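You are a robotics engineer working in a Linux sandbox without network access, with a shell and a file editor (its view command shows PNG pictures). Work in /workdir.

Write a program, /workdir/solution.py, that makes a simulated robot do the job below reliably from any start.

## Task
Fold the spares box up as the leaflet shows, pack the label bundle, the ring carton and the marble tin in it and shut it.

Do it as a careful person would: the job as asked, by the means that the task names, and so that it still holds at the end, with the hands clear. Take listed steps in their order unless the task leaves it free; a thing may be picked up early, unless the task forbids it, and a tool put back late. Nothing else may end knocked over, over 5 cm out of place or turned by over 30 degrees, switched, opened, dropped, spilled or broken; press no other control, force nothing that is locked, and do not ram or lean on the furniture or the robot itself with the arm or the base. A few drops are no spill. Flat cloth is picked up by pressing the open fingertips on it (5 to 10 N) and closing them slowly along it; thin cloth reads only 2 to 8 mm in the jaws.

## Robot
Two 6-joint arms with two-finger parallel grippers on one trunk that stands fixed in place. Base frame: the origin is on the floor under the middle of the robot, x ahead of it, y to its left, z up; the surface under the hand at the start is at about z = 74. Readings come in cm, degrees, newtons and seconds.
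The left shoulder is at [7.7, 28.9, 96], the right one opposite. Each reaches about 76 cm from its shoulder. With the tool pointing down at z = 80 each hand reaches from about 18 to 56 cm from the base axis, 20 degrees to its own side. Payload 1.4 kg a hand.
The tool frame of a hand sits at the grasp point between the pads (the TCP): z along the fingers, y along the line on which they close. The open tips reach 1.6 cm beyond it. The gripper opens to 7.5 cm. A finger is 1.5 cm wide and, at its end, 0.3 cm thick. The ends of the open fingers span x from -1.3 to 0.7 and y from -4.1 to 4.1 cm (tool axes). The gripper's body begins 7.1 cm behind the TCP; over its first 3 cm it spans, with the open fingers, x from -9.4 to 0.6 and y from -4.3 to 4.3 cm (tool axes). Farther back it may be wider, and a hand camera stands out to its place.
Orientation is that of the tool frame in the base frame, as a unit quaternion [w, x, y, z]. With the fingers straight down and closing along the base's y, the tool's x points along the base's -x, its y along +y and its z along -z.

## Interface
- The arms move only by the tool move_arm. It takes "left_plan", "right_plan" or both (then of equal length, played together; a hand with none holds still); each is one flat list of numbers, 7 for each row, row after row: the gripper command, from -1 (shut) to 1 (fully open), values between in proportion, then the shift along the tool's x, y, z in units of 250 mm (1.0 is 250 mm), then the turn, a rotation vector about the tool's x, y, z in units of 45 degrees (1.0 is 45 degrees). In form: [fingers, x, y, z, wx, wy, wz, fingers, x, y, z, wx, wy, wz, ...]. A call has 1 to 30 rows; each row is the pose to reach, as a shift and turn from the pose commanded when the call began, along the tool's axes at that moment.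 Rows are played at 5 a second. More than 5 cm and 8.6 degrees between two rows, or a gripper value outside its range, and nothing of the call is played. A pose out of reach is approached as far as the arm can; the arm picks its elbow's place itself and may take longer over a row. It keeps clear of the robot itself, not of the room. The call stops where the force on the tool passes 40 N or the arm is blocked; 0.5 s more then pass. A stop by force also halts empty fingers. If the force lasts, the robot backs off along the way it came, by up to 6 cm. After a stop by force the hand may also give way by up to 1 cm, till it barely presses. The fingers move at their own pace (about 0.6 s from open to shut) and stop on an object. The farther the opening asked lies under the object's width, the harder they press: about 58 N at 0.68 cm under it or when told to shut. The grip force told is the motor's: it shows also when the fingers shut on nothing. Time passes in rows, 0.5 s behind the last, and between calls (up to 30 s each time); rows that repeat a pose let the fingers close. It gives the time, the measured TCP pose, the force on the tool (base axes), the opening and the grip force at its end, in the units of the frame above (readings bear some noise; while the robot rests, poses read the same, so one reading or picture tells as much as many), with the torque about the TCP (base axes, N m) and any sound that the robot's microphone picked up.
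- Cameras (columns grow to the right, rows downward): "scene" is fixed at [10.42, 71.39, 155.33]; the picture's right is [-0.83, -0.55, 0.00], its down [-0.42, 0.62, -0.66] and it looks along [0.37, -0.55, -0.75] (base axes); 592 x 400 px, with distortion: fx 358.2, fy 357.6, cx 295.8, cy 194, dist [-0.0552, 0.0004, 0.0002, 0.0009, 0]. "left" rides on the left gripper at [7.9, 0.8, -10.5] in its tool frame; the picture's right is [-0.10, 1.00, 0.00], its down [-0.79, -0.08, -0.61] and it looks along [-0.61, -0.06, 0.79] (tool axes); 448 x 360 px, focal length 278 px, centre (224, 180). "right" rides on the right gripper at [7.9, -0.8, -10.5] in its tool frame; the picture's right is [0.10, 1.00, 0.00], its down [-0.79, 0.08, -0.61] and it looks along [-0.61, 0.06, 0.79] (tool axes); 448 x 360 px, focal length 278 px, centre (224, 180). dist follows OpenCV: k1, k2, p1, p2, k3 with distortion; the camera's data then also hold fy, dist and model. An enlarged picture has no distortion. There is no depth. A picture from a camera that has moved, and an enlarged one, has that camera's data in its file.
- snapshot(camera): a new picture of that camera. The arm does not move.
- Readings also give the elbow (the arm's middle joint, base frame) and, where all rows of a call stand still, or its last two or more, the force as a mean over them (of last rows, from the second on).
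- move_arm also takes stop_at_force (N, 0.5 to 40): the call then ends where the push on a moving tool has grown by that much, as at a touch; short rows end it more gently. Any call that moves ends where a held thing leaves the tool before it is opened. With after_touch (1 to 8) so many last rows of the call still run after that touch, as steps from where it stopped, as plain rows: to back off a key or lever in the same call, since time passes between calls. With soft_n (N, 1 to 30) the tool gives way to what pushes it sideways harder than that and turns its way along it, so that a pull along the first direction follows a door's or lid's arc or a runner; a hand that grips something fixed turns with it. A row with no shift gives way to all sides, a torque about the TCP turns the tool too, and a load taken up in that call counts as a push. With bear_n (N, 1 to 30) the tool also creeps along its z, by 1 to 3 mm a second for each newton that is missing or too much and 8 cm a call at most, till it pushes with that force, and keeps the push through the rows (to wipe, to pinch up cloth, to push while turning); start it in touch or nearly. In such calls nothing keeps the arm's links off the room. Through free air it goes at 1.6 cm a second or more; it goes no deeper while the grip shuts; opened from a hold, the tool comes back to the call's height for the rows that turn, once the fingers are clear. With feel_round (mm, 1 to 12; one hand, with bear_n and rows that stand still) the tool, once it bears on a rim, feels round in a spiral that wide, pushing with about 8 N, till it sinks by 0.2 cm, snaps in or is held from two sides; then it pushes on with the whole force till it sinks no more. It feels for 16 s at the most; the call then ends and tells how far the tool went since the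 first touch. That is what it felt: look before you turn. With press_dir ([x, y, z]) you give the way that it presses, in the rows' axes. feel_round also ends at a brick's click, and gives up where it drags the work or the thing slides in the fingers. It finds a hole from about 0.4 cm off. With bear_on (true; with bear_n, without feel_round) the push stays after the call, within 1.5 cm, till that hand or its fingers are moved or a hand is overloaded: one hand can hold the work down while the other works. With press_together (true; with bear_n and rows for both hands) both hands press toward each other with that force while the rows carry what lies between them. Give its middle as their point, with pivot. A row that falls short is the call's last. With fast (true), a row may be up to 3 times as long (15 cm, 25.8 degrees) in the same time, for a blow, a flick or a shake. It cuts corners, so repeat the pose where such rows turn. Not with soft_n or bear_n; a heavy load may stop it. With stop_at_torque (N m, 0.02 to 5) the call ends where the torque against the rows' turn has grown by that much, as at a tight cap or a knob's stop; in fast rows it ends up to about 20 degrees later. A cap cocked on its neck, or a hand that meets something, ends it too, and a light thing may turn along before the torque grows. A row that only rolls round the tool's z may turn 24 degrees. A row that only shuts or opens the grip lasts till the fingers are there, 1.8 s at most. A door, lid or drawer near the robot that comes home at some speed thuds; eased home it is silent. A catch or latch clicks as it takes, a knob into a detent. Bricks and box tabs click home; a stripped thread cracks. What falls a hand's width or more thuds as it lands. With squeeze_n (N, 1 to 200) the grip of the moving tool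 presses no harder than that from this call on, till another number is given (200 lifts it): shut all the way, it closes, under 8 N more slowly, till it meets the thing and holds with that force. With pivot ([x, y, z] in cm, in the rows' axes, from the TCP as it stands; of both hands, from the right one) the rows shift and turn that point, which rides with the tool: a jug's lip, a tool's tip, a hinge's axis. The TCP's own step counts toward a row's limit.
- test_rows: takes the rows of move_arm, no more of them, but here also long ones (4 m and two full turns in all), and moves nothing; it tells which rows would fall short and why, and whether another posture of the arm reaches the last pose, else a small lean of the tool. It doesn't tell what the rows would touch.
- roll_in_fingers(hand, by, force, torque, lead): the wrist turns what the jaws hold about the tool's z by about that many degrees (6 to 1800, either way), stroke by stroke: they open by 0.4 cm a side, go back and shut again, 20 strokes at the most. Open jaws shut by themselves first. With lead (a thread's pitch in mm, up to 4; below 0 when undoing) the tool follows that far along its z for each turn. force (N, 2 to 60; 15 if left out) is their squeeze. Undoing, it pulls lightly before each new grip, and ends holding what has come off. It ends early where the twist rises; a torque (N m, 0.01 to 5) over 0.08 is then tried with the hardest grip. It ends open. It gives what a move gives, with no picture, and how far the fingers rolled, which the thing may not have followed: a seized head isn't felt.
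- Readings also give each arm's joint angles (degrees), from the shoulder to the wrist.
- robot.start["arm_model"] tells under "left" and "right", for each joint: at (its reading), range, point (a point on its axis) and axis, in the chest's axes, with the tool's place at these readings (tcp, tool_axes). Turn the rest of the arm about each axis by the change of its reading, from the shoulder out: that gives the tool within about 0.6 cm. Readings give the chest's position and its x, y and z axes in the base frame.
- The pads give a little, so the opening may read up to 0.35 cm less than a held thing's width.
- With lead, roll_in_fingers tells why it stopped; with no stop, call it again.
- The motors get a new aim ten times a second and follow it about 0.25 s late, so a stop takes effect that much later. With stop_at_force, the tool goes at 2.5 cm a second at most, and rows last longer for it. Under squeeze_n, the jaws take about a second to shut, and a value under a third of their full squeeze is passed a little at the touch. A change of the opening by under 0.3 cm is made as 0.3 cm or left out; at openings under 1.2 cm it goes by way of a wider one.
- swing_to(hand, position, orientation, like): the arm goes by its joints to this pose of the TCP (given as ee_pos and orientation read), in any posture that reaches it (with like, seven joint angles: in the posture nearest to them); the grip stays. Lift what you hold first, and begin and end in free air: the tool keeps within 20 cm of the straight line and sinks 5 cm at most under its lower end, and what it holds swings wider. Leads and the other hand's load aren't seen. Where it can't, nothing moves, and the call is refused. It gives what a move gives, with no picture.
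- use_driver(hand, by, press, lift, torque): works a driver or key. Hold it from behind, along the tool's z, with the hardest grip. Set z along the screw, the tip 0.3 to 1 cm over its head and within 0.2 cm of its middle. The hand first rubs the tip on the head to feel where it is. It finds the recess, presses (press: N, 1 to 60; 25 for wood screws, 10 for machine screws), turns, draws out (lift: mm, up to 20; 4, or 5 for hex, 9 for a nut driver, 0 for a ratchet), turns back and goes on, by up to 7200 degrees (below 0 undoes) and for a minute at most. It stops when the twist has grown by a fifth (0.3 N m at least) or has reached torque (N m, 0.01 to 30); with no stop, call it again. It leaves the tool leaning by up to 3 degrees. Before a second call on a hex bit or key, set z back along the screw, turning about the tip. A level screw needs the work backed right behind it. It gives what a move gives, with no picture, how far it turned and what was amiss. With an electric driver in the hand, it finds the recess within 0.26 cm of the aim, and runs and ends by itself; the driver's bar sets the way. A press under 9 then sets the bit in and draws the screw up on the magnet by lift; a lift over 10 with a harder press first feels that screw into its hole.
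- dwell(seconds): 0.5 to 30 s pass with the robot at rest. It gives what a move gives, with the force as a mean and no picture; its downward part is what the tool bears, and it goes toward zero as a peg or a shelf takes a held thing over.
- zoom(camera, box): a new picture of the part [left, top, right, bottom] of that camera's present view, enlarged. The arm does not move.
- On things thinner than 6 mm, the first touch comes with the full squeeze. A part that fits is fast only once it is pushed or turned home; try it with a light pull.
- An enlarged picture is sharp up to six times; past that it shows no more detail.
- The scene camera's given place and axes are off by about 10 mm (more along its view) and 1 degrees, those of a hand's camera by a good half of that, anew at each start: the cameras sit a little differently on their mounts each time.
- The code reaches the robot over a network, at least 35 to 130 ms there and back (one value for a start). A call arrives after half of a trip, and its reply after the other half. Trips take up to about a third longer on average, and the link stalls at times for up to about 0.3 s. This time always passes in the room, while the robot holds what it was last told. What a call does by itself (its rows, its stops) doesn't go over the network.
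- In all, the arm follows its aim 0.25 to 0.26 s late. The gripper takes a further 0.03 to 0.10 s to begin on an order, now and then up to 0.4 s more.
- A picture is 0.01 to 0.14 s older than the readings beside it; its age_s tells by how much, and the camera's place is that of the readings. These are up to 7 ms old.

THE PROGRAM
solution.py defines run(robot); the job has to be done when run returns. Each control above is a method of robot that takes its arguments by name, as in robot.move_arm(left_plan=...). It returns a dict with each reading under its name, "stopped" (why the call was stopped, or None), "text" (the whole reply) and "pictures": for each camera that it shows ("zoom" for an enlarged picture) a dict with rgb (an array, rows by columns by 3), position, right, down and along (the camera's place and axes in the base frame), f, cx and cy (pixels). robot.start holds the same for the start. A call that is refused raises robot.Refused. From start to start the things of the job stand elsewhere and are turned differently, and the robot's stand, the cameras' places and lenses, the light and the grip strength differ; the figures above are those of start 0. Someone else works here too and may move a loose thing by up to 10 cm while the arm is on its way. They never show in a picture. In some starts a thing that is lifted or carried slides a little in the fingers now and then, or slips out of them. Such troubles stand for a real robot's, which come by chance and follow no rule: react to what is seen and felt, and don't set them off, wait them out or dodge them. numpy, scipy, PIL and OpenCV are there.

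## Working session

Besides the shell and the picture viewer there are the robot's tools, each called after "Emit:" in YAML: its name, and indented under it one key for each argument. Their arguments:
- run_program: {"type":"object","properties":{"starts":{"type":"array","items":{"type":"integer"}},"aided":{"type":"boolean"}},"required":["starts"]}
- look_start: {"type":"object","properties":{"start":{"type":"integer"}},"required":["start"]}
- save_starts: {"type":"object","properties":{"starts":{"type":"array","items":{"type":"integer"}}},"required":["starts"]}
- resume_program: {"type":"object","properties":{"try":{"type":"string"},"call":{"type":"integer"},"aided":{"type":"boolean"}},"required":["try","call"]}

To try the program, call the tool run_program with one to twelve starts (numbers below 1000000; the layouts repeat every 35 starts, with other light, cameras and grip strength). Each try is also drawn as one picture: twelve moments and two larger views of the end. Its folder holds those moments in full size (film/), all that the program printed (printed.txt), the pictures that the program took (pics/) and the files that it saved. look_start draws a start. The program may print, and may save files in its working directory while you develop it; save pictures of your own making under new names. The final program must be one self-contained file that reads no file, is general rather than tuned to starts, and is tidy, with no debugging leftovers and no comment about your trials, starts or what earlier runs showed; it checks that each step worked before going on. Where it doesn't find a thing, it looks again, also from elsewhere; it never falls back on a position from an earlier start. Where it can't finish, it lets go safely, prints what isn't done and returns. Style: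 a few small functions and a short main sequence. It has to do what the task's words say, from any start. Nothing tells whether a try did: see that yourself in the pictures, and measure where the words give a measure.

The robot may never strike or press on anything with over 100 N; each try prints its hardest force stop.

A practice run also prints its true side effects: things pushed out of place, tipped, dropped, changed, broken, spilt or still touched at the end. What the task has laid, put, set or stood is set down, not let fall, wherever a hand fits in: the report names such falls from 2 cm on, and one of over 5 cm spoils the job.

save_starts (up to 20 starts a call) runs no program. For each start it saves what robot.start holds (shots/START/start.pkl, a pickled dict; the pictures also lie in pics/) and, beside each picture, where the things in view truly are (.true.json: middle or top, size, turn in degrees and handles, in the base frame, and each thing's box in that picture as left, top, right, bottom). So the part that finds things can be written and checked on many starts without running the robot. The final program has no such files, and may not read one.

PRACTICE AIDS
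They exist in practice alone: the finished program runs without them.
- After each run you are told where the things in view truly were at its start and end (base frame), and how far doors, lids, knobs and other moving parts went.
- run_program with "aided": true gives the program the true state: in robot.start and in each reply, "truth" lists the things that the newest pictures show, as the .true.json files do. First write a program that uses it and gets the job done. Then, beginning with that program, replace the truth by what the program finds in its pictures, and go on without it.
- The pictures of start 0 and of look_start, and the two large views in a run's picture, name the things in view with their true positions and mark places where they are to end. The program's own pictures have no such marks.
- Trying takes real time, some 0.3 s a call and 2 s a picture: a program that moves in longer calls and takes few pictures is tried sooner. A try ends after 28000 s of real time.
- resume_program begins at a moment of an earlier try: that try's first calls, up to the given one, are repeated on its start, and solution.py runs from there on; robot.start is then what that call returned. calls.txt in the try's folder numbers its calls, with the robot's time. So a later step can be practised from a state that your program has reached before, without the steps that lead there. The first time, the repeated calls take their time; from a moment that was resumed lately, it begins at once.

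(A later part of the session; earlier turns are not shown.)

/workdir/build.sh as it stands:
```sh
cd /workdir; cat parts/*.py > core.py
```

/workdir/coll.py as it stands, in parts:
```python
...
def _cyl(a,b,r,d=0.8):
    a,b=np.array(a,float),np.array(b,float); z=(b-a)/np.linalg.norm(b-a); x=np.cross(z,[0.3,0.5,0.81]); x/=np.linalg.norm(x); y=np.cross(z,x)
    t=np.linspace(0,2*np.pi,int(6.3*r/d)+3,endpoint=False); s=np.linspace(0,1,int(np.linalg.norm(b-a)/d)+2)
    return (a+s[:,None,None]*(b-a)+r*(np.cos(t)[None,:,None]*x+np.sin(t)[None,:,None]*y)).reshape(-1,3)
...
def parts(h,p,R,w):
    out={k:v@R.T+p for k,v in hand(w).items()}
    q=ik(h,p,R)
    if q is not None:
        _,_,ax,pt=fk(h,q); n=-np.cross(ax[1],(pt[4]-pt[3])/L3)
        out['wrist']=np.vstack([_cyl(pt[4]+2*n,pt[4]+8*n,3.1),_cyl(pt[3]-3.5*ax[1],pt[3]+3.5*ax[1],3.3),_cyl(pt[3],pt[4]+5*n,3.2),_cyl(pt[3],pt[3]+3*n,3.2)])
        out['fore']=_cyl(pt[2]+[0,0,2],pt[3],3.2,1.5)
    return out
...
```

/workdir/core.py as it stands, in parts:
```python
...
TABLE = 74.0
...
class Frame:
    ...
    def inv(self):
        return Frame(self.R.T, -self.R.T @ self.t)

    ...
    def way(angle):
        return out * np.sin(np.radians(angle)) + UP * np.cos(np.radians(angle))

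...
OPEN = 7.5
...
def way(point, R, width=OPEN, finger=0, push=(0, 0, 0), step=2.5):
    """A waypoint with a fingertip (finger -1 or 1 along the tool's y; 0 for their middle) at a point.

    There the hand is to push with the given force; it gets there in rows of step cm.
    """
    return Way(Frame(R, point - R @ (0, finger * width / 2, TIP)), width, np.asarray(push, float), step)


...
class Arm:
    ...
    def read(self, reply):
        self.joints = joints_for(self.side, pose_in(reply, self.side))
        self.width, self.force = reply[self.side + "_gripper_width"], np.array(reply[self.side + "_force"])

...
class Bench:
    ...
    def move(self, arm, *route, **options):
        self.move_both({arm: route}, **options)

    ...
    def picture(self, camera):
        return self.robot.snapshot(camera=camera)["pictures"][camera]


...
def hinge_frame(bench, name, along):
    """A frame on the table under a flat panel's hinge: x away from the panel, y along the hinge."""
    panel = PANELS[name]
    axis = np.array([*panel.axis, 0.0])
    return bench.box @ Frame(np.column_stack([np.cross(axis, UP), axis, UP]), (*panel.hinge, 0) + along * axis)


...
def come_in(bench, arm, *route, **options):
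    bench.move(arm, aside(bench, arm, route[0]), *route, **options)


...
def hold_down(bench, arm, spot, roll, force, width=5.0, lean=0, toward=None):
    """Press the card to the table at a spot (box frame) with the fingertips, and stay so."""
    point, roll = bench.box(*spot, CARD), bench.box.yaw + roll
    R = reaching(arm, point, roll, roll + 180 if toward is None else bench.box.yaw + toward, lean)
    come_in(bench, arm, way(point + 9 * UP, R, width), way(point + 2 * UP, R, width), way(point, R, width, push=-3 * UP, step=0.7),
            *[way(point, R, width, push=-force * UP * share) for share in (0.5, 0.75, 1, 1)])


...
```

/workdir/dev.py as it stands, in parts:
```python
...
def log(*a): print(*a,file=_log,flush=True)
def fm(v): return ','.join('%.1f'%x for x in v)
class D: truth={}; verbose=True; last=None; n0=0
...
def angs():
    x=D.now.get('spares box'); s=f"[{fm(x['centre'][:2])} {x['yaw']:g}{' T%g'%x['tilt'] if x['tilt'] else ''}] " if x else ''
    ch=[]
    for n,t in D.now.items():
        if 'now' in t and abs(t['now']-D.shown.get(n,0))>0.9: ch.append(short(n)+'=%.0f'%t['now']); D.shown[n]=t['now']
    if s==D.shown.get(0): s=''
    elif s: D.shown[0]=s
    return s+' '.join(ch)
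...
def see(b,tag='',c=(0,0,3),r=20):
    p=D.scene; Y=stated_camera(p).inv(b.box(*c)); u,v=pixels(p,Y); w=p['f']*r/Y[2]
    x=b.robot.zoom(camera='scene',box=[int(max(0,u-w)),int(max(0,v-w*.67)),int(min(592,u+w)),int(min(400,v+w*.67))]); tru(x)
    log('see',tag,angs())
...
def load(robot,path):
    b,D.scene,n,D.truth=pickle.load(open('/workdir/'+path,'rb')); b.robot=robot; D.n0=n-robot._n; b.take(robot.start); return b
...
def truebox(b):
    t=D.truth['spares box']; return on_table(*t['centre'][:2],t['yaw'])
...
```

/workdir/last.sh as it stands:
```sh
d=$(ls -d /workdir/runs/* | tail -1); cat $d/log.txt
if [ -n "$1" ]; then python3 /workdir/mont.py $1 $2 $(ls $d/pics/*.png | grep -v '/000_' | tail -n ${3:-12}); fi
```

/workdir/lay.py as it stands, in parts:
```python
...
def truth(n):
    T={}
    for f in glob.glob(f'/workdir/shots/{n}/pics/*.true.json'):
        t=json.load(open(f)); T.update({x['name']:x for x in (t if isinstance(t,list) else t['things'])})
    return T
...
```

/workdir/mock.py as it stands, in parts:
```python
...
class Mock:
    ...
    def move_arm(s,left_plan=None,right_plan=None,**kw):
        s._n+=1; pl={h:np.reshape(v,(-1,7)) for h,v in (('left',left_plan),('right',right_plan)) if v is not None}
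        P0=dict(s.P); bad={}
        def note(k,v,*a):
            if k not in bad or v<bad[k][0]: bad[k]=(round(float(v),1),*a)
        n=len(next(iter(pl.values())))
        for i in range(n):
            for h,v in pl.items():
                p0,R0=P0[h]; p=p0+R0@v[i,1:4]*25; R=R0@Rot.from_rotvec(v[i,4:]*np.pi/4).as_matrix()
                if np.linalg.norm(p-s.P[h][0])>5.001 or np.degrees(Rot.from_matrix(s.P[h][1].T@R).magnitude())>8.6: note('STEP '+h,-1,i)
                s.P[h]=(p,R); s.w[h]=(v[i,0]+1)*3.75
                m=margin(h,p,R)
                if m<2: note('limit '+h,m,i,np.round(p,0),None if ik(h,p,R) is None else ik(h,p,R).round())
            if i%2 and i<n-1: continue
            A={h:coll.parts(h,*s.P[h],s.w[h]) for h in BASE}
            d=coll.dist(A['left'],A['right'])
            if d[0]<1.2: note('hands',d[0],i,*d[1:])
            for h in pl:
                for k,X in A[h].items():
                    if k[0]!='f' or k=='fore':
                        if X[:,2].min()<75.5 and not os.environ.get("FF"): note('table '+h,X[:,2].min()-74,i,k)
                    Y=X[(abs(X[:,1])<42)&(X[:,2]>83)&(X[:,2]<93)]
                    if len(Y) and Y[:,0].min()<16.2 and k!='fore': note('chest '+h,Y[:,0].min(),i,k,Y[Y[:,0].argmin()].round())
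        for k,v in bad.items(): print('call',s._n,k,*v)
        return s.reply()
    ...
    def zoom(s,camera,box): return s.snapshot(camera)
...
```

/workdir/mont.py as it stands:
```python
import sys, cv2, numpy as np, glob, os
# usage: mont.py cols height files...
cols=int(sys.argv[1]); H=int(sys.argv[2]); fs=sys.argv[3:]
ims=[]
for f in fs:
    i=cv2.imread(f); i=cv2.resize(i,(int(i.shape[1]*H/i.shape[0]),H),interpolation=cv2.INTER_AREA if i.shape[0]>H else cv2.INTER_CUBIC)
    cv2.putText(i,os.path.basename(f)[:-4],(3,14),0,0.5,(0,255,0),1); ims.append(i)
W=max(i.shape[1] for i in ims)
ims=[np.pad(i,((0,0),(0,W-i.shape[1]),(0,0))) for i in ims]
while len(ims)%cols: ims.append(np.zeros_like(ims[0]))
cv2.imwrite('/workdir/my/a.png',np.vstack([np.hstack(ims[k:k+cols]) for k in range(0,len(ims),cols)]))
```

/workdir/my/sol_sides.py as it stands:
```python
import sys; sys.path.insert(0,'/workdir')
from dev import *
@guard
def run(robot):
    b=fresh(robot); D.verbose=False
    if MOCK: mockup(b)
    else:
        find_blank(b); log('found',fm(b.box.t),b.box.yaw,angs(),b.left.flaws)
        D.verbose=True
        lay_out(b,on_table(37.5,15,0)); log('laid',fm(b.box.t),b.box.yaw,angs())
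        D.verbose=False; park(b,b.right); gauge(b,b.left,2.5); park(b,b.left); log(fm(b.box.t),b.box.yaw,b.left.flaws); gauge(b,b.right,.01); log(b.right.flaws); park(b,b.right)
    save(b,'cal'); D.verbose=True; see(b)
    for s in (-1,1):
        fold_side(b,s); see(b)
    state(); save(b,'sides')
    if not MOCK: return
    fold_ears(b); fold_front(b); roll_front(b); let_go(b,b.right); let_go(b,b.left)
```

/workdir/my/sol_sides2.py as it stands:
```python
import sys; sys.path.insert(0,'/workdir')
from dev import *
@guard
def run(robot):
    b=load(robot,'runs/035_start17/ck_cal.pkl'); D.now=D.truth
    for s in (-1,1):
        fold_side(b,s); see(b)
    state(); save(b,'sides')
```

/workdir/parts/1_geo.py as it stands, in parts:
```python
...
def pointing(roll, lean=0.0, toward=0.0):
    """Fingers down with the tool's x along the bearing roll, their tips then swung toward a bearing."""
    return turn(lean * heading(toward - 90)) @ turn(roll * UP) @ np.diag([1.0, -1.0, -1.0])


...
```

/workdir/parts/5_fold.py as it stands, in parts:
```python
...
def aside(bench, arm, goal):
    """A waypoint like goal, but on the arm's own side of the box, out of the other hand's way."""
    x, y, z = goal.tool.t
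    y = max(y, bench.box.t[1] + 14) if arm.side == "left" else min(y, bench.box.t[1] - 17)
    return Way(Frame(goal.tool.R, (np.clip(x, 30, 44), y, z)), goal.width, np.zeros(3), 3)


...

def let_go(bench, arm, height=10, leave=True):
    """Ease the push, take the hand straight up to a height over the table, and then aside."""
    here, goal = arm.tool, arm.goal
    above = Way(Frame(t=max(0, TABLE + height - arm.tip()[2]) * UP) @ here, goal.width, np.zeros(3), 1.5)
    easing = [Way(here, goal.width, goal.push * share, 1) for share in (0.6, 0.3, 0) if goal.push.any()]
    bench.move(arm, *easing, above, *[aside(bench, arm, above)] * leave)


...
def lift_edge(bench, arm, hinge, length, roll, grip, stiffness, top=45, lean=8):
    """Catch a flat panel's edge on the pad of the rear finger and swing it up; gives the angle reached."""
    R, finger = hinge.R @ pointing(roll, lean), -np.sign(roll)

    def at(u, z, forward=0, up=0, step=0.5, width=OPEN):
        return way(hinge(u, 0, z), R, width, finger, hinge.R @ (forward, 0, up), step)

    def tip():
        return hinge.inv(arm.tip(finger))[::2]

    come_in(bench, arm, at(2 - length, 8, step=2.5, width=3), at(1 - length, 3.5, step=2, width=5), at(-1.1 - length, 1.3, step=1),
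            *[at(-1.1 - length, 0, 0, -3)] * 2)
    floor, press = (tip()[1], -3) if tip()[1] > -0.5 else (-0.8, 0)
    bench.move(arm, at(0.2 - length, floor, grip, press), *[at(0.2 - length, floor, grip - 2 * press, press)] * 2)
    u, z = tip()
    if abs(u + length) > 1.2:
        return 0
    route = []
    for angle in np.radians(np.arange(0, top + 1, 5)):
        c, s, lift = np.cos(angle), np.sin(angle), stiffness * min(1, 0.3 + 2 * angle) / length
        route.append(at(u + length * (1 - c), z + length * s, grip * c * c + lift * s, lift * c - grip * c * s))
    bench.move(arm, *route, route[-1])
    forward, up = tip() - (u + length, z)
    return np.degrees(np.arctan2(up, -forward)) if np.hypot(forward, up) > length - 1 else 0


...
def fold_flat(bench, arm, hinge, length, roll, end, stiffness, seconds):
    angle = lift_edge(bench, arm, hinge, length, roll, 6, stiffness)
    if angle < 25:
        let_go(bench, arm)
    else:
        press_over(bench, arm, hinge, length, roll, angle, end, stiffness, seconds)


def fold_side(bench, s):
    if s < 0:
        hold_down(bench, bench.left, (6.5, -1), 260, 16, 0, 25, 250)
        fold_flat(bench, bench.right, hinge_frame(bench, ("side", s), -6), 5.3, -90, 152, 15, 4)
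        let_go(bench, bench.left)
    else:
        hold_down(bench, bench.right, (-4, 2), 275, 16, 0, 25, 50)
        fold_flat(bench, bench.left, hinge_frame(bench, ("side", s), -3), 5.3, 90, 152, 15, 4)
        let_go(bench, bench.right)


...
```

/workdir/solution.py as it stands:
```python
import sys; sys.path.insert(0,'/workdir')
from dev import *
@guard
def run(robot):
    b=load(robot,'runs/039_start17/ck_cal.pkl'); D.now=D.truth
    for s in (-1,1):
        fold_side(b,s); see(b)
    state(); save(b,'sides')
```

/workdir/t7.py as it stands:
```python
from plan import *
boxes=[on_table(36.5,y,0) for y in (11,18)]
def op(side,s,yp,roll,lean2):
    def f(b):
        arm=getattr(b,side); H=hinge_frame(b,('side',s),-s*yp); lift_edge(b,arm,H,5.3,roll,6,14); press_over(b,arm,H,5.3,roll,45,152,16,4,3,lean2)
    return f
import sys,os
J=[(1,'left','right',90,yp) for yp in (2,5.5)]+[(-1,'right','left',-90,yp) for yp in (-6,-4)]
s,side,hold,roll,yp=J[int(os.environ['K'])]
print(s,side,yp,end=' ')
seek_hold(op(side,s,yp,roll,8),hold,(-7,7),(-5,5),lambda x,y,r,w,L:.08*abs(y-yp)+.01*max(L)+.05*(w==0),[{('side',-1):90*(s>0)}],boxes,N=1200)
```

```bash
cd /workdir && grep -l -E "(ls|rs|iw)=[2-9][0-9]" runs/*/log.txt | tr '\n' ' '; echo; tail -8 runs/034_start17/log.txt | head -6 | cut -c1-200; f=$(grep -l -E "(ls|rs)=[2-9][0-9]" runs/*/log.txt | tail -1); echo $f; head -30 $f | cut -c1-170; cat $(dirname $f)/solution.py | head -60
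```

```text
    ~~~~~~~~~~~~~~^^^^^^^^^^^^^^^^^^^^^^^^^
  File "/workdir/dev.py", line 24, in mb
    try: _mb(b,routes,**k)
         ~~~^^^^^^^^^^^^^^
  File "/workdir/core.py", line 488, in move_both
    raise Stuck(reply["stopped"] or "a pose was out of reach")
dirname: missing operand
Try 'dirname --help' for more information.
cat: /solution.py: No such file or directory
```

```bash
cd /workdir && grep -E "lift_edge|come_in" runs/034_start17/log.txt | head -6 | cut -c1-200; for d in runs/0[012]*; do echo -n "$d: "; cat $d/log.txt 2>/dev/null | wc -l; done | tr '\n' ' '; grep -l -i -E "side[^0-9]{1,6}[2-9][0-9]" runs/*/log.txt runs/*/printed.txt
```

```text
55 come_in r -4.2,-6.3,-0.1 e-0.7,-0.3,-0.4 F-3,-3,21 w5.0 
56 come_in l 12.6,1.7,0.2 e-0.4,-0.3,-0.3 F-2,-0,6 w7.5 
57 lift_edge l 12.0,1.6,0.1 e0.5,-0.4,-0.1 F7,-2,3 w7.5 
    angle = lift_edge(bench, bench.left, hinge, 5.3, 90, 7, 14)
  File "/workdir/core.py", line 692, in lift_edge
runs/002_start0: 0 runs/003_start9: 0 runs/004_start9: 0 runs/005_start19: 11 runs/006_start19: 5 runs/007_start19: 28 runs/008_start19: 20 runs/009_start19: 16 runs/010_start19: 19 runs/011_start19: 17 runs/012_start19: 17 runs/013_start14: 24 runs/014_start14: 14 runs/015_start14: 16 runs/016_start19: 34 runs/017_start17: 0 runs/018_start13: 19 runs/019_start13: 34 runs/020_start13: 14 runs/021_start13: 28 runs/022_start14: 26 runs/023_start13: 9 runs/024_start13: 11 runs/025_start13: 18 runs/026_start13: 15 runs/027_start13: 24 runs/028_start13: 13 runs/029_start13: 13 runs/040_start17/log.txt
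```

```bash
cd /workdir && for n in 019 021 022; do echo == $n; cut -c1-150 runs/${n}_*/log.txt | head -16; done; cat runs/021_*/solution.py | head -40 | cut -c1-220
```

```text
== 019
hold l e 0.4,-0.5,1.0 r -0.3,-1.2,0.2 F -0.3,-0.6,1.3 w 7.5
t: 6.6
left_ee_pos: [39.0, 6.02, 76.05]
left_orientation: [0.009, 0.306, 0.952, -0.003]
left_force: [-1.5, 3.4, 11.5]
left_mean force: [-1.33, 0.85, 6.26]
left_still pressing with: 15
left_moment: [-0.22, 0.21, 0.0]
left_gripper_width: 7.5
left_grasp_force: 0.1
left_joint angles: [35.9, 51.6, 0.0, 81.3, 46.1, 90.0, 0.4]
left_elbow: [24.4, 16.68, 112.42]
right_ee_pos: [39.74, -17.46, 81.58]
right_orientation: [0.0, -0.017, 0.942, 0.335]
right_force: [0.0, -0.6, 2.9]
right_mean force: [0.7, 0.24, 0.95]
== 021
down 25 tip 0.4,-20.0,0.2 F 0.2,-0.4,3.6 a -0.0 [39.4, -13.0, 74.1]
y-16.5 z0 tip 0.1,-17.9,0.3 F -2.1,-3.6,2.7 a -0.0 [39.4, -13.0, 74.1]
y-16 z1 tip 0.1,-17.8,0.4 F -0.1,-4.5,-0.8 a 0.0 [39.4, -13.0, 74.2]
y-16 z1.5 tip -0.5,-17.8,0.5 F -0.9,-4.0,-0.9 a 0.0 [39.4, -13.0, 74.2]
y-16 z2 tip -0.7,-17.8,0.6 F -1.7,-3.1,0.0 a -0.0 [39.4, -13.0, 74.1]
y-16 z2.5 tip -0.8,-16.7,1.1 F -0.1,-0.2,-2.3 a -0.0 [39.4, -13.0, 74.1]
y-16 z3 tip -0.6,-16.7,1.7 F 0.2,-0.9,-2.1 a -0.0 [39.4, -13.0, 74.1]
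y-16 z4 tip -0.6,-16.6,2.7 F -0.2,0.3,-1.9 a -0.0 [39.4, -13.0, 74.1]
 BOX [38.7, 3.5, 74.1] 2.0 0 {}
down 15 tip 0.3,-19.4,0.2 F 0.0,0.3,0.4 a -0.0 [39.4, -13.0, 74.1]
y-16.5 z0 tip 0.1,-17.8,0.2 F -2.3,-4.6,0.6 a 0.0 [39.4, -13.0, 74.2]
y-16 z1 tip -0.3,-16.7,0.7 F -2.4,-1.0,-0.3 a 0.0 [39.4, -13.0, 74.2]
y-16 z1.5 tip -0.4,-16.7,0.8 F -0.3,-0.3,-1.3 a 0.0 [39.4, -13.0, 74.2]
y-16 z2 tip -0.5,-16.7,0.9 F -0.6,0.7,-1.1 a 0.0 [39.4, -13.0, 74.2]
y-16 z2.5 tip -0.7,-16.8,1.1 F -1.1,-1.0,-2.0 a 0.0 [39.4, -13.0, 74.2]
y-16 z3 tip -0.6,-16.7,1.7 F 0.8,0.0,-2.2 a 0.0 [39.4, -13.0, 74.2]
== 022
  SHORT ["right hand(row 14: the arm would meet the robot's body; short by 2.3 cm and 3.0 degrees)"]
under tip -16.8,-5.4,-3.9 F 0.0,-0.2,1.1 [39.8, 8.1, 74.1] -3.0 0 
in tip -16.1,-5.7,-3.7 F -6.9,-3.4,0.9 [40.1, 8.0, 74.1] -3.0 0 ls=1.1
z-2 tip -16.0,-5.8,-3.5 F -7.7,-1.5,-0.2 [40.2, 7.9, 74.1] -2.0 0 ls=2
z-1 tip -15.9,-5.9,-3.3 F -6.2,1.3,-2.8 [40.2, 7.9, 74.1] -2.0 0 ls=3.4
z0 tip -15.8,-6.0,-2.6 F -5.0,1.7,-3.4 [40.2, 7.9, 74.1] -2.0 0 ls=6.5
z1 tip -15.5,-6.2,-1.5 F -3.9,-0.5,-3.1 [40.3, 7.9, 74.1] -2.0 0 ls=6.4
z2 tip -15.4,-6.3,-0.9 F -2.9,0.1,-5.2 [40.3, 7.9, 74.1] -2.0 0 ls=11.7
z3 tip -15.3,-6.3,0.2 F -3.0,0.5,-5.0 [40.3, 7.9, 74.1] -2.0 0 ls=12.3
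z4 tip -15.3,-6.3,1.1 F -3.3,0.1,-4.8 [40.3, 7.9, 74.1] -2.0 0 ls=12
 BOX [40.3, 7.9, 74.1] -2.0 0 {'ls': 12}
off tip -16.9,-5.5,1.5 F 1.5,2.4,-0.6 [40.3, 7.9, 74.1] -2.0 0 
x-12 tip -12.2,-5.1,2.8 F -1.9,-2.7,0.4 [40.3, 7.9, 74.1] -2.0 0 
  off tip -17.0,-5.4,2.0 F 2.3,2.6,-1.4 [40.3, 7.9, 74.1] -2.0 0 
x-10.5 tip -10.5,-5.1,3.3 F -2.1,-3.0,0.3 [40.3, 7.9, 74.1] -2.0 0 
  off tip -17.0,-5.6,1.9 F 1.2,3.1,-1.8 [40.3, 7.9, 74.1] -2.0 0 
import sys; sys.path.insert(0,'/workdir')
from devlib import *
def run(robot):
    b=Bot(robot)
    t={x['name']:x for x in robot.start['truth']}['spares box']; B=Box(t['centre'],t['yaw'])
    H=B(0,3); Rh=lean(0,0,azim('left',H)+180)
    def S(l): return lean(B.yaw+90,l,B.yaw+180)
    w=5.0; g=w/3.75-1
    def T(x,y,z,l): 
        R=S(l); sg=1 if R[2,1]<0 else -1
        return (tcp(B(x,y,z),R,sg*w/2),R,g)
    def tip(tag):
        p,R=b.pose('right'); sg=1 if R[2,1]<0 else -1
        tr={t['name'].replace('spares box ',''):t for t in b.last.get('truth',[])}
        a=tr.get('front wall',{}).get('now',-99)
        log(f"{tag} tip {fm(B.inv(p+R@[0,sg*w/2,1.6]))} F {fm(b.force('right'))} a {a}",tr.get('inner wall',{}).get('centre'))
        return a
    b.go2([(tcp(H+[0,0,5],Rh),Rh,1)],[T(0,-20.5,12,10),T(0,-20.5,5,20)])
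    b.go('left',(tcp(H+[0,0,0],Rh),Rh,1),step=1,hold=2)
    r=robot.move_arm(left_plan=[1,0,0,0,0,0,0]*5,bear_n=15,bear_on=True); b.last=r
    for l in (25,15,8):
        b.go('right',T(0,-20,4,l)); b.go('right',T(0,-20,-.5,l),step=1,hold=1); b.snap('right'); tip(f'down {l}')
        for y,z in ((-16.5,0),(-16,1),(-16,1.5),(-16,2),(-16,2.5),(-16,3),(-16,4)):
            b.go('right',T(0,y,z,l),step=.5,hold=1); a=tip(f'y{y} z{z}')
        b.snap('right'); b.angles()
        if b.truth['front wall']['now']>3: break
    b.go('right',T(0,-22,4,l)); b.snap('right'); b.angles('released')
```

```bash
cd /workdir && for n in 023 024 025 026 027 028 029; do echo == $n; cut -c1-130 runs/${n}_*/log.txt | head -12; done; cat runs/025_*/solution.py | head -40 | cut -c1-220
```

```text
== 023
down 20 tip 0.6,-19.6,0.2 F 0.8,-1.7,8.5 a [-0.0, -0.0, -0.0]
y-16.5 z-1 tip 0.5,-19.0,0.1 F -2.3,-7.1,6.1 a [-0.0, -0.0, -0.0]
y-14.5 z-0.5 tip 0.5,-17.6,0.2 F -1.2,-7.9,5.2 a [-0.0, -0.0, -0.0]
y-14.5 z0.5 tip 0.5,-17.6,0.3 F -2.5,-8.6,2.2 a [0.0, -0.0, -0.0]
y-14.5 z1 tip 0.5,-17.6,0.3 F -2.1,-7.7,0.4 a [0.0, -0.0, 0.0]
y-14.5 z1.5 tip 0.4,-17.6,0.4 F 0.5,-6.6,-0.4 a [0.2, -0.0, 0.0]
y-14.5 z2 tip 0.4,-17.6,0.5 F 1.2,-5.7,-1.4 a [0.8, -0.0, 0.0]
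y-14.5 z2.5 tip 0.4,-17.6,0.7 F 1.7,-6.1,-2.8 a [1.3, 0.1, 0.0]
y-14.5 z3 tip 0.4,-17.6,1.2 F 2.5,-6.4,-1.8 a [2.9, 1.4, 1.1]
== 024
down tip -11.7,-13.8,0.3 F -0.6,-2.2,10.1 a [38.7, 3.5, 74.1] 2.0 0 
push tip -11.8,-13.2,0.2 F 1.2,-11.6,13.0 a [38.7, 3.5, 74.1] 2.0 0 
a0 tip -11.8,-11.8,0.5 F 1.2,-1.2,0.2 a [38.7, 3.5, 74.1] 2.0 0 
a15 tip -11.8,-11.8,0.6 F 2.3,-1.4,-2.3 a [38.7, 3.5, 74.1] 2.0 0 
a30 tip -12.5,-10.8,1.3 F 0.1,0.2,-2.2 a [38.7, 3.5, 74.1] 2.0 0 
a45 tip -12.2,-10.3,1.9 F 0.8,-0.4,-1.8 a [38.7, 3.5, 74.1] 2.0 0 
a60 tip -12.2,-9.6,2.4 F 0.6,-0.2,-2.1 a [38.7, 3.5, 74.1] 2.0 0 
a75 tip -12.2,-8.7,2.8 F 0.5,-0.7,-1.9 a [38.7, 3.5, 74.1] 2.0 0 
a90 tip -12.2,-7.9,3.1 F -0.7,-0.5,-1.5 a [38.7, 3.5, 74.1] 2.0 0 
released tip -12.2,-10.3,7.5 F 0.1,1.0,-1.5 a [38.7, 3.5, 74.1] 2.0 0 
later tip -12.2,-10.3,7.6 F 0.3,1.1,-1.6 a [38.7, 3.5, 74.1] 2.0 0 
== 025
down tip -12.2,-13.6,0.4 F 0.3,-0.3,6.2 a [38.7, 3.5, 74.1] 2.0 0 
push tip -12.6,-11.7,1.1 F -0.6,-1.2,0.8 a [38.7, 3.5, 74.1] 2.0 0 
push tip -12.3,-9.3,1.9 F -1.6,-1.0,-0.3 a [38.7, 3.5, 74.1] 2.0 0 
push tip -12.4,-6.8,2.9 F -0.2,-1.4,0.7 a [38.7, 3.5, 74.1] 2.0 0 
push tip -12.3,-4.2,4.3 F -2.1,-2.9,0.3 a [38.7, 3.5, 74.1] 2.0 0 
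a0 tip -13.3,-3.3,5.5 F -2.2,-5.5,-0.6 a [38.7, 3.5, 74.1] 2.0 0 
a5 tip -13.4,-3.4,5.6 F -2.7,-3.5,-0.1 a [38.7, 3.5, 74.1] 2.0 0 
a10 tip -13.6,-3.6,5.8 F -1.4,-4.9,-0.1 a [38.7, 3.5, 74.1] 2.0 0 
a20 tip -13.9,-3.8,6.1 F -0.1,-3.7,-2.7 a [38.7, 3.5, 74.1] 2.0 0 
a30 tip -14.1,-4.0,6.3 F -0.7,-5.1,-3.5 a [38.7, 3.5, 74.1] 2.0 0 
a45 tip -14.5,-4.2,6.8 F -1.9,-5.8,-2.9 a [38.7, 3.5, 74.1] 2.0 0 
  SHORT ['right hand(row 1: the arm would meet the other arm; short by 0.3 cm and 1.0 degrees)']
== 026
down tip -12.2,-13.6,0.4 F -0.2,0.4,5.9 a [38.7, 3.5, 74.1] 2.0 0 
push tip -12.4,-12.2,0.6 F -1.7,-1.8,1.8 a [38.7, 3.5, 74.1] 2.0 0 
push tip -12.5,-11.8,0.5 F -0.8,-6.1,3.6 a [38.7, 3.5, 74.1] 2.0 0 
push tip -12.5,-11.8,0.5 F -1.6,-6.3,3.1 a [38.7, 3.5, 74.1] 2.0 0 
push tip -12.5,-11.7,0.5 F 0.5,-4.6,0.1 a [38.7, 3.5, 74.1] 2.0 0 
a0 tip -12.6,-11.5,0.7 F -0.8,-5.3,-1.1 a [38.7, 3.6, 74.1] 1.0 0 lfe=1
a5 tip -12.6,-11.4,0.8 F 0.1,-3.8,-2.4 a [38.7, 3.6, 74.1] 1.0 0 lfe=1.3
a10 tip -12.6,-11.4,1.2 F 0.6,-4.6,-2.4 a [38.7, 3.7, 74.1] 1.0 0 lfe=4.9
a20 tip -12.7,-11.2,2.1 F 0.5,-3.4,-2.2 a [38.7, 3.7, 74.1] 1.0 0 lfe=13.9
a30 tip -12.7,-10.9,3.0 F 0.8,-3.9,-1.4 a [38.7, 3.7, 74.1] 1.0 0 lfe=23
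a45 tip -12.7,-10.4,3.9 F 2.0,-5.2,-0.3 a [38.7, 3.7, 74.1] 1.0 0 lfe=32.9
a60 tip -12.8,-9.8,4.5 F 0.9,-4.7,1.1 a [38.7, 3.7, 74.1] 1.0 0 lfe=41.2
== 027
down tip -12.3,-13.6,0.4 F -1.2,-0.3,5.9 a [38.7, 3.5, 74.1] 2.0 0 
push tip -12.3,-12.2,0.6 F -1.8,-1.8,1.7 a [38.7, 3.5, 74.1] 2.0 0 
push tip -12.8,-11.8,0.5 F -1.4,-5.5,2.6 a [38.7, 3.5, 74.1] 2.0 0 
push tip -13.0,-11.8,0.5 F -0.7,-5.8,4.4 a [38.7, 3.5, 74.1] 2.0 0 
push tip -12.9,-11.8,0.5 F -0.2,-4.5,0.0 a [38.7, 3.5, 74.1] 2.0 0 
a0 tip -13.0,-11.6,0.7 F -1.5,-4.3,-0.5 a [38.7, 3.6, 74.1] 2.0 0 
a5 tip -13.1,-11.6,0.8 F -0.1,-3.6,-2.7 a [38.7, 3.6, 74.1] 2.0 0 
a10 tip -12.5,-9.7,2.2 F 0.8,-1.1,-1.7 a [38.7, 3.6, 74.1] 2.0 0 
a20 tip -12.5,-9.4,2.9 F 0.0,0.1,-2.1 a [38.7, 3.6, 74.1] 2.0 0 
a30 tip -12.7,-9.0,3.7 F 0.5,-0.4,-1.9 a [38.7, 3.6, 74.1] 2.0 0 
a45 tip -12.9,-8.7,4.3 F 0.7,-0.9,-1.9 a [38.7, 3.6, 74.1] 2.0 0 
a60 tip -12.9,-8.1,4.8 F 0.7,-0.9,-2.1 a [38.7, 3.6, 74.1] 2.0 0 
== 028
l12 N9 n3 tip -11.8,-11.6,0.3 F -0.2,-6.6,4.0 lean 0.6,11.4 : 0.6 (z0.18 F-7) 4.5 (z0.66 F-6) 14.2 (z1.64 F-6)
l12 N9 n5 tip -11.9,-11.5,0.3 F 0.9,-5.3,4.5 lean 0.3,11.7 : 3.3 (z0.15 F-7) 7.4 (z0.63 F-6) 18.3 (z1.72 F-7)
l12 N6 n3 tip -11.9,-11.6,0.3 F 0.4,-2.3,1.8 lean 0.3,11.7 : 6.5 (z0.13 F-6) 11.7 (z0.71 F-5) 21.7 (z1.73 F-6)
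l12 N6 n5 tip -11.9,-11.5,0.3 F -0.1,-3.5,3.2 lean 0.1,11.6 : 7.0 (z0.10 F-5) 11.8 (z0.65 F-5) 23.1 (z1.77 F-5)
l6 N9 n2 tip -11.7,-11.3,0.5 F 0.0,-7.3,3.2 lean 0.6,6.1 : 8.5 (z0.19 F-9) 13.9 (z0.80 F-7) 23.8 (z1.73 F-8)
l6 N9 n2 tip -11.6,-11.3,0.5 F 0.9,-7.8,4.8 lean 0.3,5.8 : 7.5 (z0.12 F-7) 12.9 (z0.73 F-6) 23.0 (z1.72 F-7)
l6 N6 n2 tip -11.8,-11.4,0.5 F 1.4,-4.9,6.3 lean 0.1,6.0 : 7.9 (z0.13 F-5) 13.2 (z0.73 F-4) 25.1 (z1.85 F-4)
l6 N6 n2 tip -11.8,-11.5,0.4 F -0.6,-4.6,5.2 lean 0.3,5.5 : 5.4 (z0.11 F-5) 10.1 (z0.69 F-4) 19.7 (z1.62 F-5)
l18 N9 n1 tip -11.8,-11.5,0.7 F -0.6,-4.7,1.9 lean 0.2,20.5 : 13.4 (z0.55 F-8) 18.4 (z1.11 F-7) 44.8 (z2.52 F-3)
l18 N9 n1 tip -11.7,-13.1,0.5 F 1.5,-5.5,7.1 lean 0.5,17.1 : 33.9 (z0.99 F-1) 42.7 (z1.97 F-1) 49.1 (z2.87 F-0)
l18 N6 n1 tip -11.7,-13.2,0.5 F 0.9,-3.1,5.8 lean 0.4,17.1 : 18.0 (z0.60 F-2) 28.0 (z1.55 F-1) 37.7 (z2.61 F0)
l18 N6 n1 tip -11.9,-13.2,0.5 F 1.1,-3.4,6.0 lean 0.2,17.3 : 18.4 (z0.65 F-2) 26.0 (z1.46 F-0) 34.9 (z2.40 F-0)
== 029
A60 tip -12.2,-8.5,3.7 F 0.6,-1.6,-2.2 a [38.8, 4.1, 74.1] -2.0 0 lfe=56.4
  off tip -12.4,-10.4,2.4 F -0.1,0.2,1.5 a [38.8, 4.1, 74.1] -2.0 0 lfe=35.8
A90 tip -12.2,-6.1,5.1 F -1.5,-3.0,-0.2 a [38.8, 4.1, 74.1] -2.0 0 lfe=85.1 ls=0.7
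  off tip -12.0,-10.2,1.9 F -0.9,1.0,2.2 a [38.8, 4.1, 74.1] -2.0 0 lfe=41.8
A110 tip -12.1,-4.6,5.1 F -2.1,-3.2,1.4 a [38.8, 4.1, 74.1] -2.0 0 lfe=105.9
  off tip -11.9,-10.3,2.0 F -0.3,1.9,1.6 a [38.8, 4.1, 74.1] -2.0 0 lfe=53.6
A130 tip -12.1,-3.4,4.2 F -2.1,-3.5,1.0 a [38.8, 4.1, 74.1] -2.0 0 lfe=125
  off tip -11.9,-10.3,1.9 F -0.7,-0.2,1.2 a [38.8, 4.1, 74.1] -2.0 0 lfe=64.6
A150 tip -12.4,-3.1,2.9 F -1.9,-3.2,1.7 a [38.8, 4.1, 74.1] -2.0 0 lfe=143.1
  off tip -11.8,-10.3,2.0 F -0.1,1.4,1.8 a [38.8, 4.1, 74.1] -2.0 0 lfe=74.9
A170 tip -12.4,-2.7,1.6 F -2.1,-2.7,2.1 a [38.8, 4.1, 74.1] -2.0 0 lfe=167.7
  off tip -11.8,-10.2,2.1 F 0.1,0.8,1.6 a [38.8, 4.1, 74.1] -2.0 0 lfe=84
import sys; sys.path.insert(0,'/workdir')
from devlib import *
def run(robot):
    b=Bot(robot)
    t={x['name']:x for x in robot.start['truth']}['spares box']; B=Box(t['centre'],t['yaw'])
    H=B(2,4); Rh=lean(0,0,azim('left',H)+170)
    def S(l): return lean(B.yaw+90,l,B.yaw+180)
    w=5.0; g=w/3.75-1; X=-12.0
    def T(y,z,F=(0,0),l=20): 
        R=S(l); return (*load('right',tcp(B(X,y,z),R,-w/2),R,B.R@[0,*F],B(X,y,z)),g)
    def at():
        p,R=b.pose('right'); return B.inv(p+R@[0,-w/2,1.6])
    def tip(tag):
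        log(f"{tag} tip {fm(at())} F {fm(b.force('right'))} a",angs(b))
    b.go2([(tcp(H+[0,0,5],Rh),Rh,1)],[T(-14,12,l=10),T(-13.3,3)])
    b.go('left',(tcp(H+[0,0,0],Rh),Rh,1),step=1,hold=2); press(b,'left',18)
    b.go('right',T(-13.3,0.2,(0,-4)),step=1,hold=1); b.snap('right'); tip(f'down')
    for i in range(4):
        _,y,z=at(); b.go('right',T(y,z,(8,-3)),step=1,hold=1); tip('push')
    _,y,z0=at(); y0=y+5.9
    def A(a,N=7,Ft=2,r=5.9):
        c,s=np.cos(np.radians(a)),np.sin(np.radians(a)); return T(y0-r*c,z0+r*s,(N*c+Ft*s,-N*s+Ft*c))
    for a in (0,5,10,20,30,45,60,75):
        b.go('right',A(a),step=.4,hold=1); tip(f'a{a}')
    b.snap('right')
    b.go('right',A(60,0,0,8),step=1,hold=1); tip('released'); b.snap('right')
    b.last=robot.dwell(seconds=10); tip('later')
```

```bash
cd /workdir && cat > solution.py <<'E'
import sys; sys.path.insert(0,'/workdir')
from dev import *
@guard
def run(robot):
    b=load(robot,'runs/039_start17/ck_cal.pkl'); D.now=D.truth; see(b); D.verbose=False
    off=truebox(b).inv@b.box
    hold_down(b, b.left, (6.5, -1), 260, 16, 0, 25, 250); arm=b.right; length=5.3; first=True
    for lean,grip,zs in ((8,8,(0,.05,.1,.2,.3,.5,.8,1.2)),(14,8,(0,.05,.1,.2,.3,.5,.8,1.2)),(4,12,(0,.05,.1,.2,.3,.5,.8,1.2))):
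        b.box=truebox(b)@off; hinge=hinge_frame(b,('side',-1),-6); R=hinge.R@pointing(-90,lean)
        at=lambda u,z,f=0,up=0,step=.5,w=OPEN: way(hinge(u,0,z),R,w,1,hinge.R@(f,0,up),step)
        tip=lambda: hinge.inv(arm.tip(1))[::2]
        def rep(t): log(t,'%.2f %.2f'%tuple(tip()+(length,0)),'F',fm(hinge.R.T@arm.force),D.truth['left side']['now'],angs())
        if first: come_in(b,arm,at(2-length,8,step=2.5,w=3),at(1-length,3.5,step=2,w=5))
        b.move(arm,at(-1.1-length,1.3,step=1),*[at(-1.1-length,0,0,-3)]*2); b.picture('right'); rep(f'down {lean} {grip}'); fl=tip()[1]; first=False
        b.move(arm,at(.2-length,fl,6,-3),*[at(.2-length,fl,12,-3)]*2); rep('push'); u,z=tip()
        robot.zoom(camera='right',box=[240,90,400,210]); b.picture('right')
        for h in zs:
            b.move(arm,at(u,z+h,grip,min(1,-2+10*h),.1)); rep(h)
        if D.truth['left side']['now']>6: break
        b.move(arm,at(-1.1-length,1.3,step=1))
E
echo
```

```text
(no output)
```

Emit:
resume_program:
  try: "runs/039_start17"
  call: 46
  aided: true

```text
start 17: the program ran to its end; ended at 97 s after 16 calls; force stops 0; side effects: sp box is still touched; sp box left side is still touched; picture: runs/041_start17/film.png
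truly, at the start (base frame, cm): spares box middle [37.7, 15.2, 74.1], turned -9.0 degrees; label bundle middle [38.2, -11.5, 74.9], turned -142.0 degrees; spares box inside top [37.8, 15.3, 74.3], turned -9.0 degrees; ring carton middle [27.7, -28.0, 75.0], turned -120.0 degrees; marble tin middle [27.5, -10.7, 75.0], turned -42.0 degrees; spares box back wall middle [39.4, 25.6, 74.1], turned to 0.0 degrees (shut 90.0, open 0.0); spares box left side middle [25.1, 17.2, 74.1], turned to 0.0 degrees (shut 90.0, open 0.0); spares box front wall middle [36.1, 4.7, 74.1], turned to -0.0 degrees (shut 90.0, open 0.0); spares box left back ear middle [26.7, 27.5, 74.1], turned to 0.0 degrees (shut 90.0, open 0.0); spares box wall top middle [35.6, 1.8, 74.1], turned to -0.0 degrees (shut 90.0, open 0.0); spares box right side middle [50.4, 13.2, 74.1], turned to 0.0 degrees (shut 90.0, open 0.0); spares box left front ear middle [23.4, 6.8, 74.1], turned to -0.0 degrees (shut 90.0, open 0.0); spares box inner wall middle [35.1, -1.1, 74.1], turned to 0.0 degrees (shut 90.0, open 0.0); spares box right back ear middle [52.0, 23.6, 74.1], turned to 0.0 degrees (shut 90.0, open 0.0); spares box right front ear middle [48.7, 2.8, 74.1], turned to -0.0 degrees (shut 90.0, open 0.0); spares box lid middle [40.9, 35.6, 74.1], turned to 0.0 degrees (shut 90.0, open 0.0)
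truly, at the end (base frame, cm): spares box middle [37.6, 14.8, 74.1], turned -2.0 degrees; label bundle middle [38.2, -11.5, 74.9], turned -142.0 degrees; spares box inside top [37.6, 15.0, 74.3], turned -2.0 degrees; ring carton middle [27.7, -28.0, 75.0], turned -120.0 degrees; marble tin middle [27.5, -10.7, 75.0], turned -42.0 degrees; spares box left front ear middle [24.5, 4.8, 74.5], turned to 0.0 degrees (shut 90.0, open 0.0); spares box right side middle [50.4, 14.4, 74.2], turned to 0.0 degrees (shut 90.0, open 0.0); spares box left side middle [24.8, 15.3, 74.5], turned to 6.8 degrees (shut 90.0, open 0.0); spares box right front ear middle [50.0, 3.9, 74.2], turned to 0.0 degrees (shut 90.0, open 0.0); spares box front wall middle [37.2, 4.3, 74.2], turned to 0.0 degrees (shut 90.0, open 0.0); spares box right back ear middle [50.8, 24.9, 74.2], turned to 0.0 degrees (shut 90.0, open 0.0); spares box back wall middle [38.0, 25.4, 74.1], turned to 0.0 degrees (shut 90.0, open 0.0); spares box wall top middle [37.1, 1.3, 74.2], turned to -0.0 degrees (shut 90.0, open 0.0); spares box inner wall middle [37.0, -1.7, 74.2], turned to 0.0 degrees (shut 90.0, open 0.0); spares box left back ear middle [25.2, 25.8, 74.5], turned to 0.0 degrees (shut 90.0, open 0.0); spares box lid middle [38.3, 35.4, 74.2], turned to -0.0 degrees (shut 90.0, open 0.0)
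truly, parts that move: spares box back wall turns from 90 (shut) to 0 (open) degrees: 0 at the start, 0 to 0 on the way, 0 at the end; spares box left side turns from 90 (shut) to 0 (open) degrees: 0 at the start, 0 to 6.8 on the way, 6.8 at the end; spares box front wall turns from 90 (shut) to 0 (open) degrees: -0 at the start, -0 to -0 on the way, 0 at the end; spares box left back ear turns from 90 (shut) to 0 (open) degrees: 0 at the start, 0 to 0 on the way, 0 at the end; spares box wall top turns from 90 (shut) to 0 (open) degrees: -0 at the start, -0 to -0 on the way, -0 at the end; spares box right side turns from 90 (shut) to 0 (open) degrees: 0 at the start, 0 to 0 on the way, 0 at the end; spares box left front ear turns from 90 (shut) to 0 (open) degrees: -0 at the start, -0 to -0 on the way, 0 at the end; spares box inner wall turns from 90 (shut) to 0 (open) degrees: 0 at the start, 0 to 0 on the way, 0 at the end
```

```bash
cd /workdir && ./last.sh 3 300 3| cut -c1-200
```

```text
see  [37.5,14.9 -2] 
down 8 8 -1.16 -0.07 F 0.4,-2.7,7.8 0.0 
push 0.65 -0.04 F -12.9,-3.9,5.7 -0.0 [37.5,14.8 -2] 
0 0.56 -0.04 F -9.5,-4.8,3.3 -0.0 [37.6,14.8 -2] 
0.05 0.57 -0.01 F -10.2,-4.6,2.0 -0.0 
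0.1 0.61 0.06 F -7.6,1.4,-0.1 0.0 
0.2 0.65 0.10 F -7.3,2.1,-2.1 0.0 
0.3 0.65 0.14 F -8.0,-0.8,-1.4 0.2 
0.5 0.66 0.28 F -6.1,1.8,-2.4 1.5 ls=2
0.8 0.65 0.57 F -5.8,1.1,-3.1 4.6 ls=5
1.2 0.68 0.78 F -5.9,-0.2,-3.6 6.8 ls=7
```

View /workdir/my/a.png

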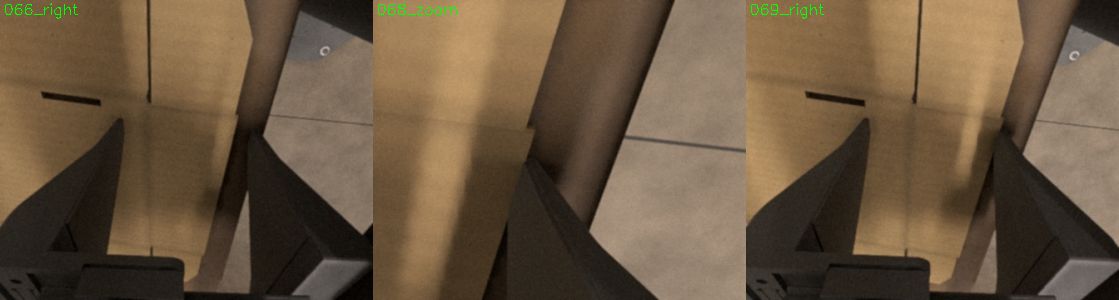

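```bash
cd /workdir && python3 - <<'E'
s=open('parts/5_fold.py').read()
a=s.index("    floor, press = (tip()"); b=s.index("    forward, up = tip() -")
s=s[:a]+'''    floor, press = (tip()[1], -3) if tip()[1] > -0.5 else (-0.8, 0)
    bench.move(arm, at(0.2 - length, floor, 6, press), *[at(0.2 - length, floor, grip - press, press)] * 2)
    u, z = tip()
    if not -1 < u + length < 1.6:
        return 0
    route = []
    for angle in np.r_[0, 0:5:0.5, np.geomspace(5, top, 14)]:
        c, s = np.cos(np.radians(angle)), np.sin(np.radians(angle))
        along, lift = np.interp(angle, (12, 35), (grip, 5)), np.interp(angle, (0, 2, 20), (-1.5, 0.5, stiffness / length))
        route.append(at(u + length * (1 - c), z + length * s, along * c * c + lift * s, lift * c - along * c * s, 1))
    bench.move(arm, *route, route[-1])
'''+s[b:]
s=s.replace("lift_edge(bench, arm, hinge, length, roll, 6, stiffness)","lift_edge(bench, arm, hinge, length, roll, 9.5, stiffness)")
s=s.replace("def let_go(bench, arm, height=10, leave=True):","def let_go(bench, arm, height=7.5, leave=True):")
s=s.replace("(np.clip(x, 30, 44), y, z))","(np.clip(x, 30, 44), y, max(z, TABLE + 11)))")
open('parts/5_fold.py','w').write(s)
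s=open('coll.py').read()
s=s.replace("_cyl(pt[2]+[0,0,2],pt[3],3.2,1.5)","_cyl(pt[2]+[0,0,2],pt[3],4.4,1.5)")
open('coll.py','w').write(s)
E
sh build.sh; sed -i 's/on_table(36.5,y,0)/on_table(37.5,y,0)/; s/roll,6,14)/roll,9.5,14)/; s/for yp in (2,5.5)/for yp in (3,)/; s/for yp in (-6,-4)/for yp in (-6,)/' t7.py;  for k in 0 1; do K=$k python3 t7.py > tmp/o$k.txt 2>&1 & done; wait; cat tmp/o[0-1].txt
```

```text
1 left 3 leeway [11, 14] chest [39.8, 39.8]
   (2.01, 2.6, [30, 30]) xy,roll,lean,toward,w (-4, -1, 200, 30, 0, 5)
   (1.96, 2.7, [35, 35]) xy,roll,lean,toward,w (-3, -1, 200, 35, 0, 5)
   (1.95, 2.9, [30, 30]) xy,roll,lean,toward,w (-4, -2, 200, 30, 0, 5)
   (1.9, 2.4, [35, 35]) xy,roll,lean,toward,w (-3, 0, 200, 35, 0, 5)
   (1.89, 2.9, [35, 35]) xy,roll,lean,toward,w (-3, -2, 200, 35, 0, 5)
-1 right -6 leeway [34, 19] chest [17.8, 17.8]
   (1.78, 2.7, [25, 25]) xy,roll,lean,toward,w (7, 1, 260, 25, 260, 0)
   (1.77, 2.7, [25, 25]) xy,roll,lean,toward,w (6, 1, 260, 25, 260, 0)
   (1.77, 2.6, [25, 25]) xy,roll,lean,toward,w (6, 1, 280, 25, 250, 0)
   (1.77, 2.5, [25, 25]) xy,roll,lean,toward,w (7, 1, 270, 25, 270, 0)
   (1.77, 2.5, [25, 25]) xy,roll,lean,toward,w (6, 1, 250, 25, 250, 0)
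```

```bash
cd /workdir && sed -i 's/(6.5, -1), 260, 16, 0, 25, 250)/(6, 0), 260, 16, 0, 28, 255)/; s/(-4, 2), 275, 16, 0, 25, 50)/(-4.5, 1), 275, 16, 0, 30, 50)/' parts/5_fold.py && sh build.sh && sed -i 's/if d\[0\]<1.2:/if d[0]<float(os.environ.get("GAP",1.2)):/' mock.py && cp my/sol_sides.py solution.py && for y in 11 18; do GAP=3 FF=1 YC=$y python3 mock.py 17 | awk '$2<23'; done;  sed 's/035_start17/039_start17/' my/sol_sides2.py > solution.py
```

```text
start 17 calls 61
call 7 hands 2.7 0 fore wrist
call 9 hands 2.3 2 fore wrist
call 10 hands 2.0 2 fore wrist
start 17 calls 61
```

Emit:
resume_program:
  try: "runs/039_start17"
  call: 46
  aided: true

```text
start 17: the program ran to its end; ended at 123 s after 14 calls; force stops 0; side effects: none; picture: runs/042_start17/film.png
truly, at the start (base frame, cm): spares box middle [37.7, 15.2, 74.1], turned -9.0 degrees; label bundle middle [38.2, -11.5, 74.9], turned -142.0 degrees; spares box inside top [37.8, 15.3, 74.3], turned -9.0 degrees; ring carton middle [27.7, -28.0, 75.0], turned -120.0 degrees; marble tin middle [27.5, -10.7, 75.0], turned -42.0 degrees; spares box back wall middle [39.4, 25.6, 74.1], turned to 0.0 degrees (shut 90.0, open 0.0); spares box left side middle [25.1, 17.2, 74.1], turned to 0.0 degrees (shut 90.0, open 0.0); spares box front wall middle [36.1, 4.7, 74.1], turned to -0.0 degrees (shut 90.0, open 0.0); spares box left back ear middle [26.7, 27.5, 74.1], turned to 0.0 degrees (shut 90.0, open 0.0); spares box wall top middle [35.6, 1.8, 74.1], turned to -0.0 degrees (shut 90.0, open 0.0); spares box right side middle [50.4, 13.2, 74.1], turned to 0.0 degrees (shut 90.0, open 0.0); spares box left front ear middle [23.4, 6.8, 74.1], turned to -0.0 degrees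 (shut 90.0, open 0.0); spares box inner wall middle [35.1, -1.1, 74.1], turned to 0.0 degrees (shut 90.0, open 0.0); spares box right back ear middle [52.0, 23.6, 74.1], turned to 0.0 degrees (shut 90.0, open 0.0); spares box right front ear middle [48.7, 2.8, 74.1], turned to -0.0 degrees (shut 90.0, open 0.0); spares box lid middle [40.9, 35.6, 74.1], turned to 0.0 degrees (shut 90.0, open 0.0)
truly, at the end (base frame, cm): spares box middle [38.1, 14.9, 74.2], turned 0.0 degrees; label bundle middle [38.2, -11.5, 74.9], turned -142.0 degrees; spares box inside top [38.1, 15.0, 74.3], turned 0.0 degrees; ring carton middle [27.7, -28.0, 75.0], turned -120.0 degrees; marble tin middle [27.5, -10.7, 75.0], turned -42.0 degrees; spares box inner wall middle [38.2, -1.6, 74.2], turned to 0.0 degrees (shut 90.0, open 0.0); spares box wall top middle [38.2, 1.3, 74.2], turned to -0.0 degrees (shut 90.0, open 0.0); spares box back wall middle [38.0, 25.4, 74.2], turned to -0.0 degrees (shut 90.0, open 0.0); spares box right back ear middle [50.8, 25.5, 74.2], turned to 0.0 degrees (shut 90.0, open 0.0); spares box left front ear middle [25.3, 4.3, 74.2], turned to 0.0 degrees (shut 90.0, open 0.0); spares box lid middle [37.9, 35.5, 74.1], turned to -0.0 degrees (shut 90.0, open 0.0); spares box right lid wing middle [49.6, 35.9, 74.2], turned to 0.0 degrees (shut 90.0, open 0.0); spares box front wall middle [38.1, 4.3, 74.2], turned to 0.0 degrees (shut 90.0, open 0.0); spares box right side middle [50.9, 15.0, 74.2], turned to 0.7 degrees (shut 90.0, open 0.0); spares box lid flap middle [37.8, 45.1, 74.2], turned to 0.0 degrees (shut 90.0, open 0.0); spares box left side middle [25.2, 14.8, 74.2], turned to 0.1 degrees (shut 90.0, open 0.0)
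truly, parts that move: spares box back wall turns from 90 (shut) to 0 (open) degrees: 0 at the start, 0 to 0 on the way, -0 at the end; spares box left side turns from 90 (shut) to 0 (open) degrees: 0 at the start, 0 to 0.1 on the way, 0.1 at the end; spares box front wall turns from 90 (shut) to 0 (open) degrees: -0 at the start, -0 to -0 on the way, 0 at the end; spares box left back ear turns from 90 (shut) to 0 (open) degrees: 0 at the start, 0 to 0 on the way, 0 at the end; spares box wall top turns from 90 (shut) to 0 (open) degrees: -0 at the start, -0 to -0 on the way, -0 at the end; spares box right side turns from 90 (shut) to 0 (open) degrees: 0 at the start, 0 to 0.7 on the way, 0.7 at the end; spares box left front ear turns from 90 (shut) to 0 (open) degrees: -0 at the start, -0 to -0 on the way, 0 at the end; spares box inner wall turns from 90 (shut) to 0 (open) degrees: 0 at the start, 0 to 0 on the way, 0 at the end
```

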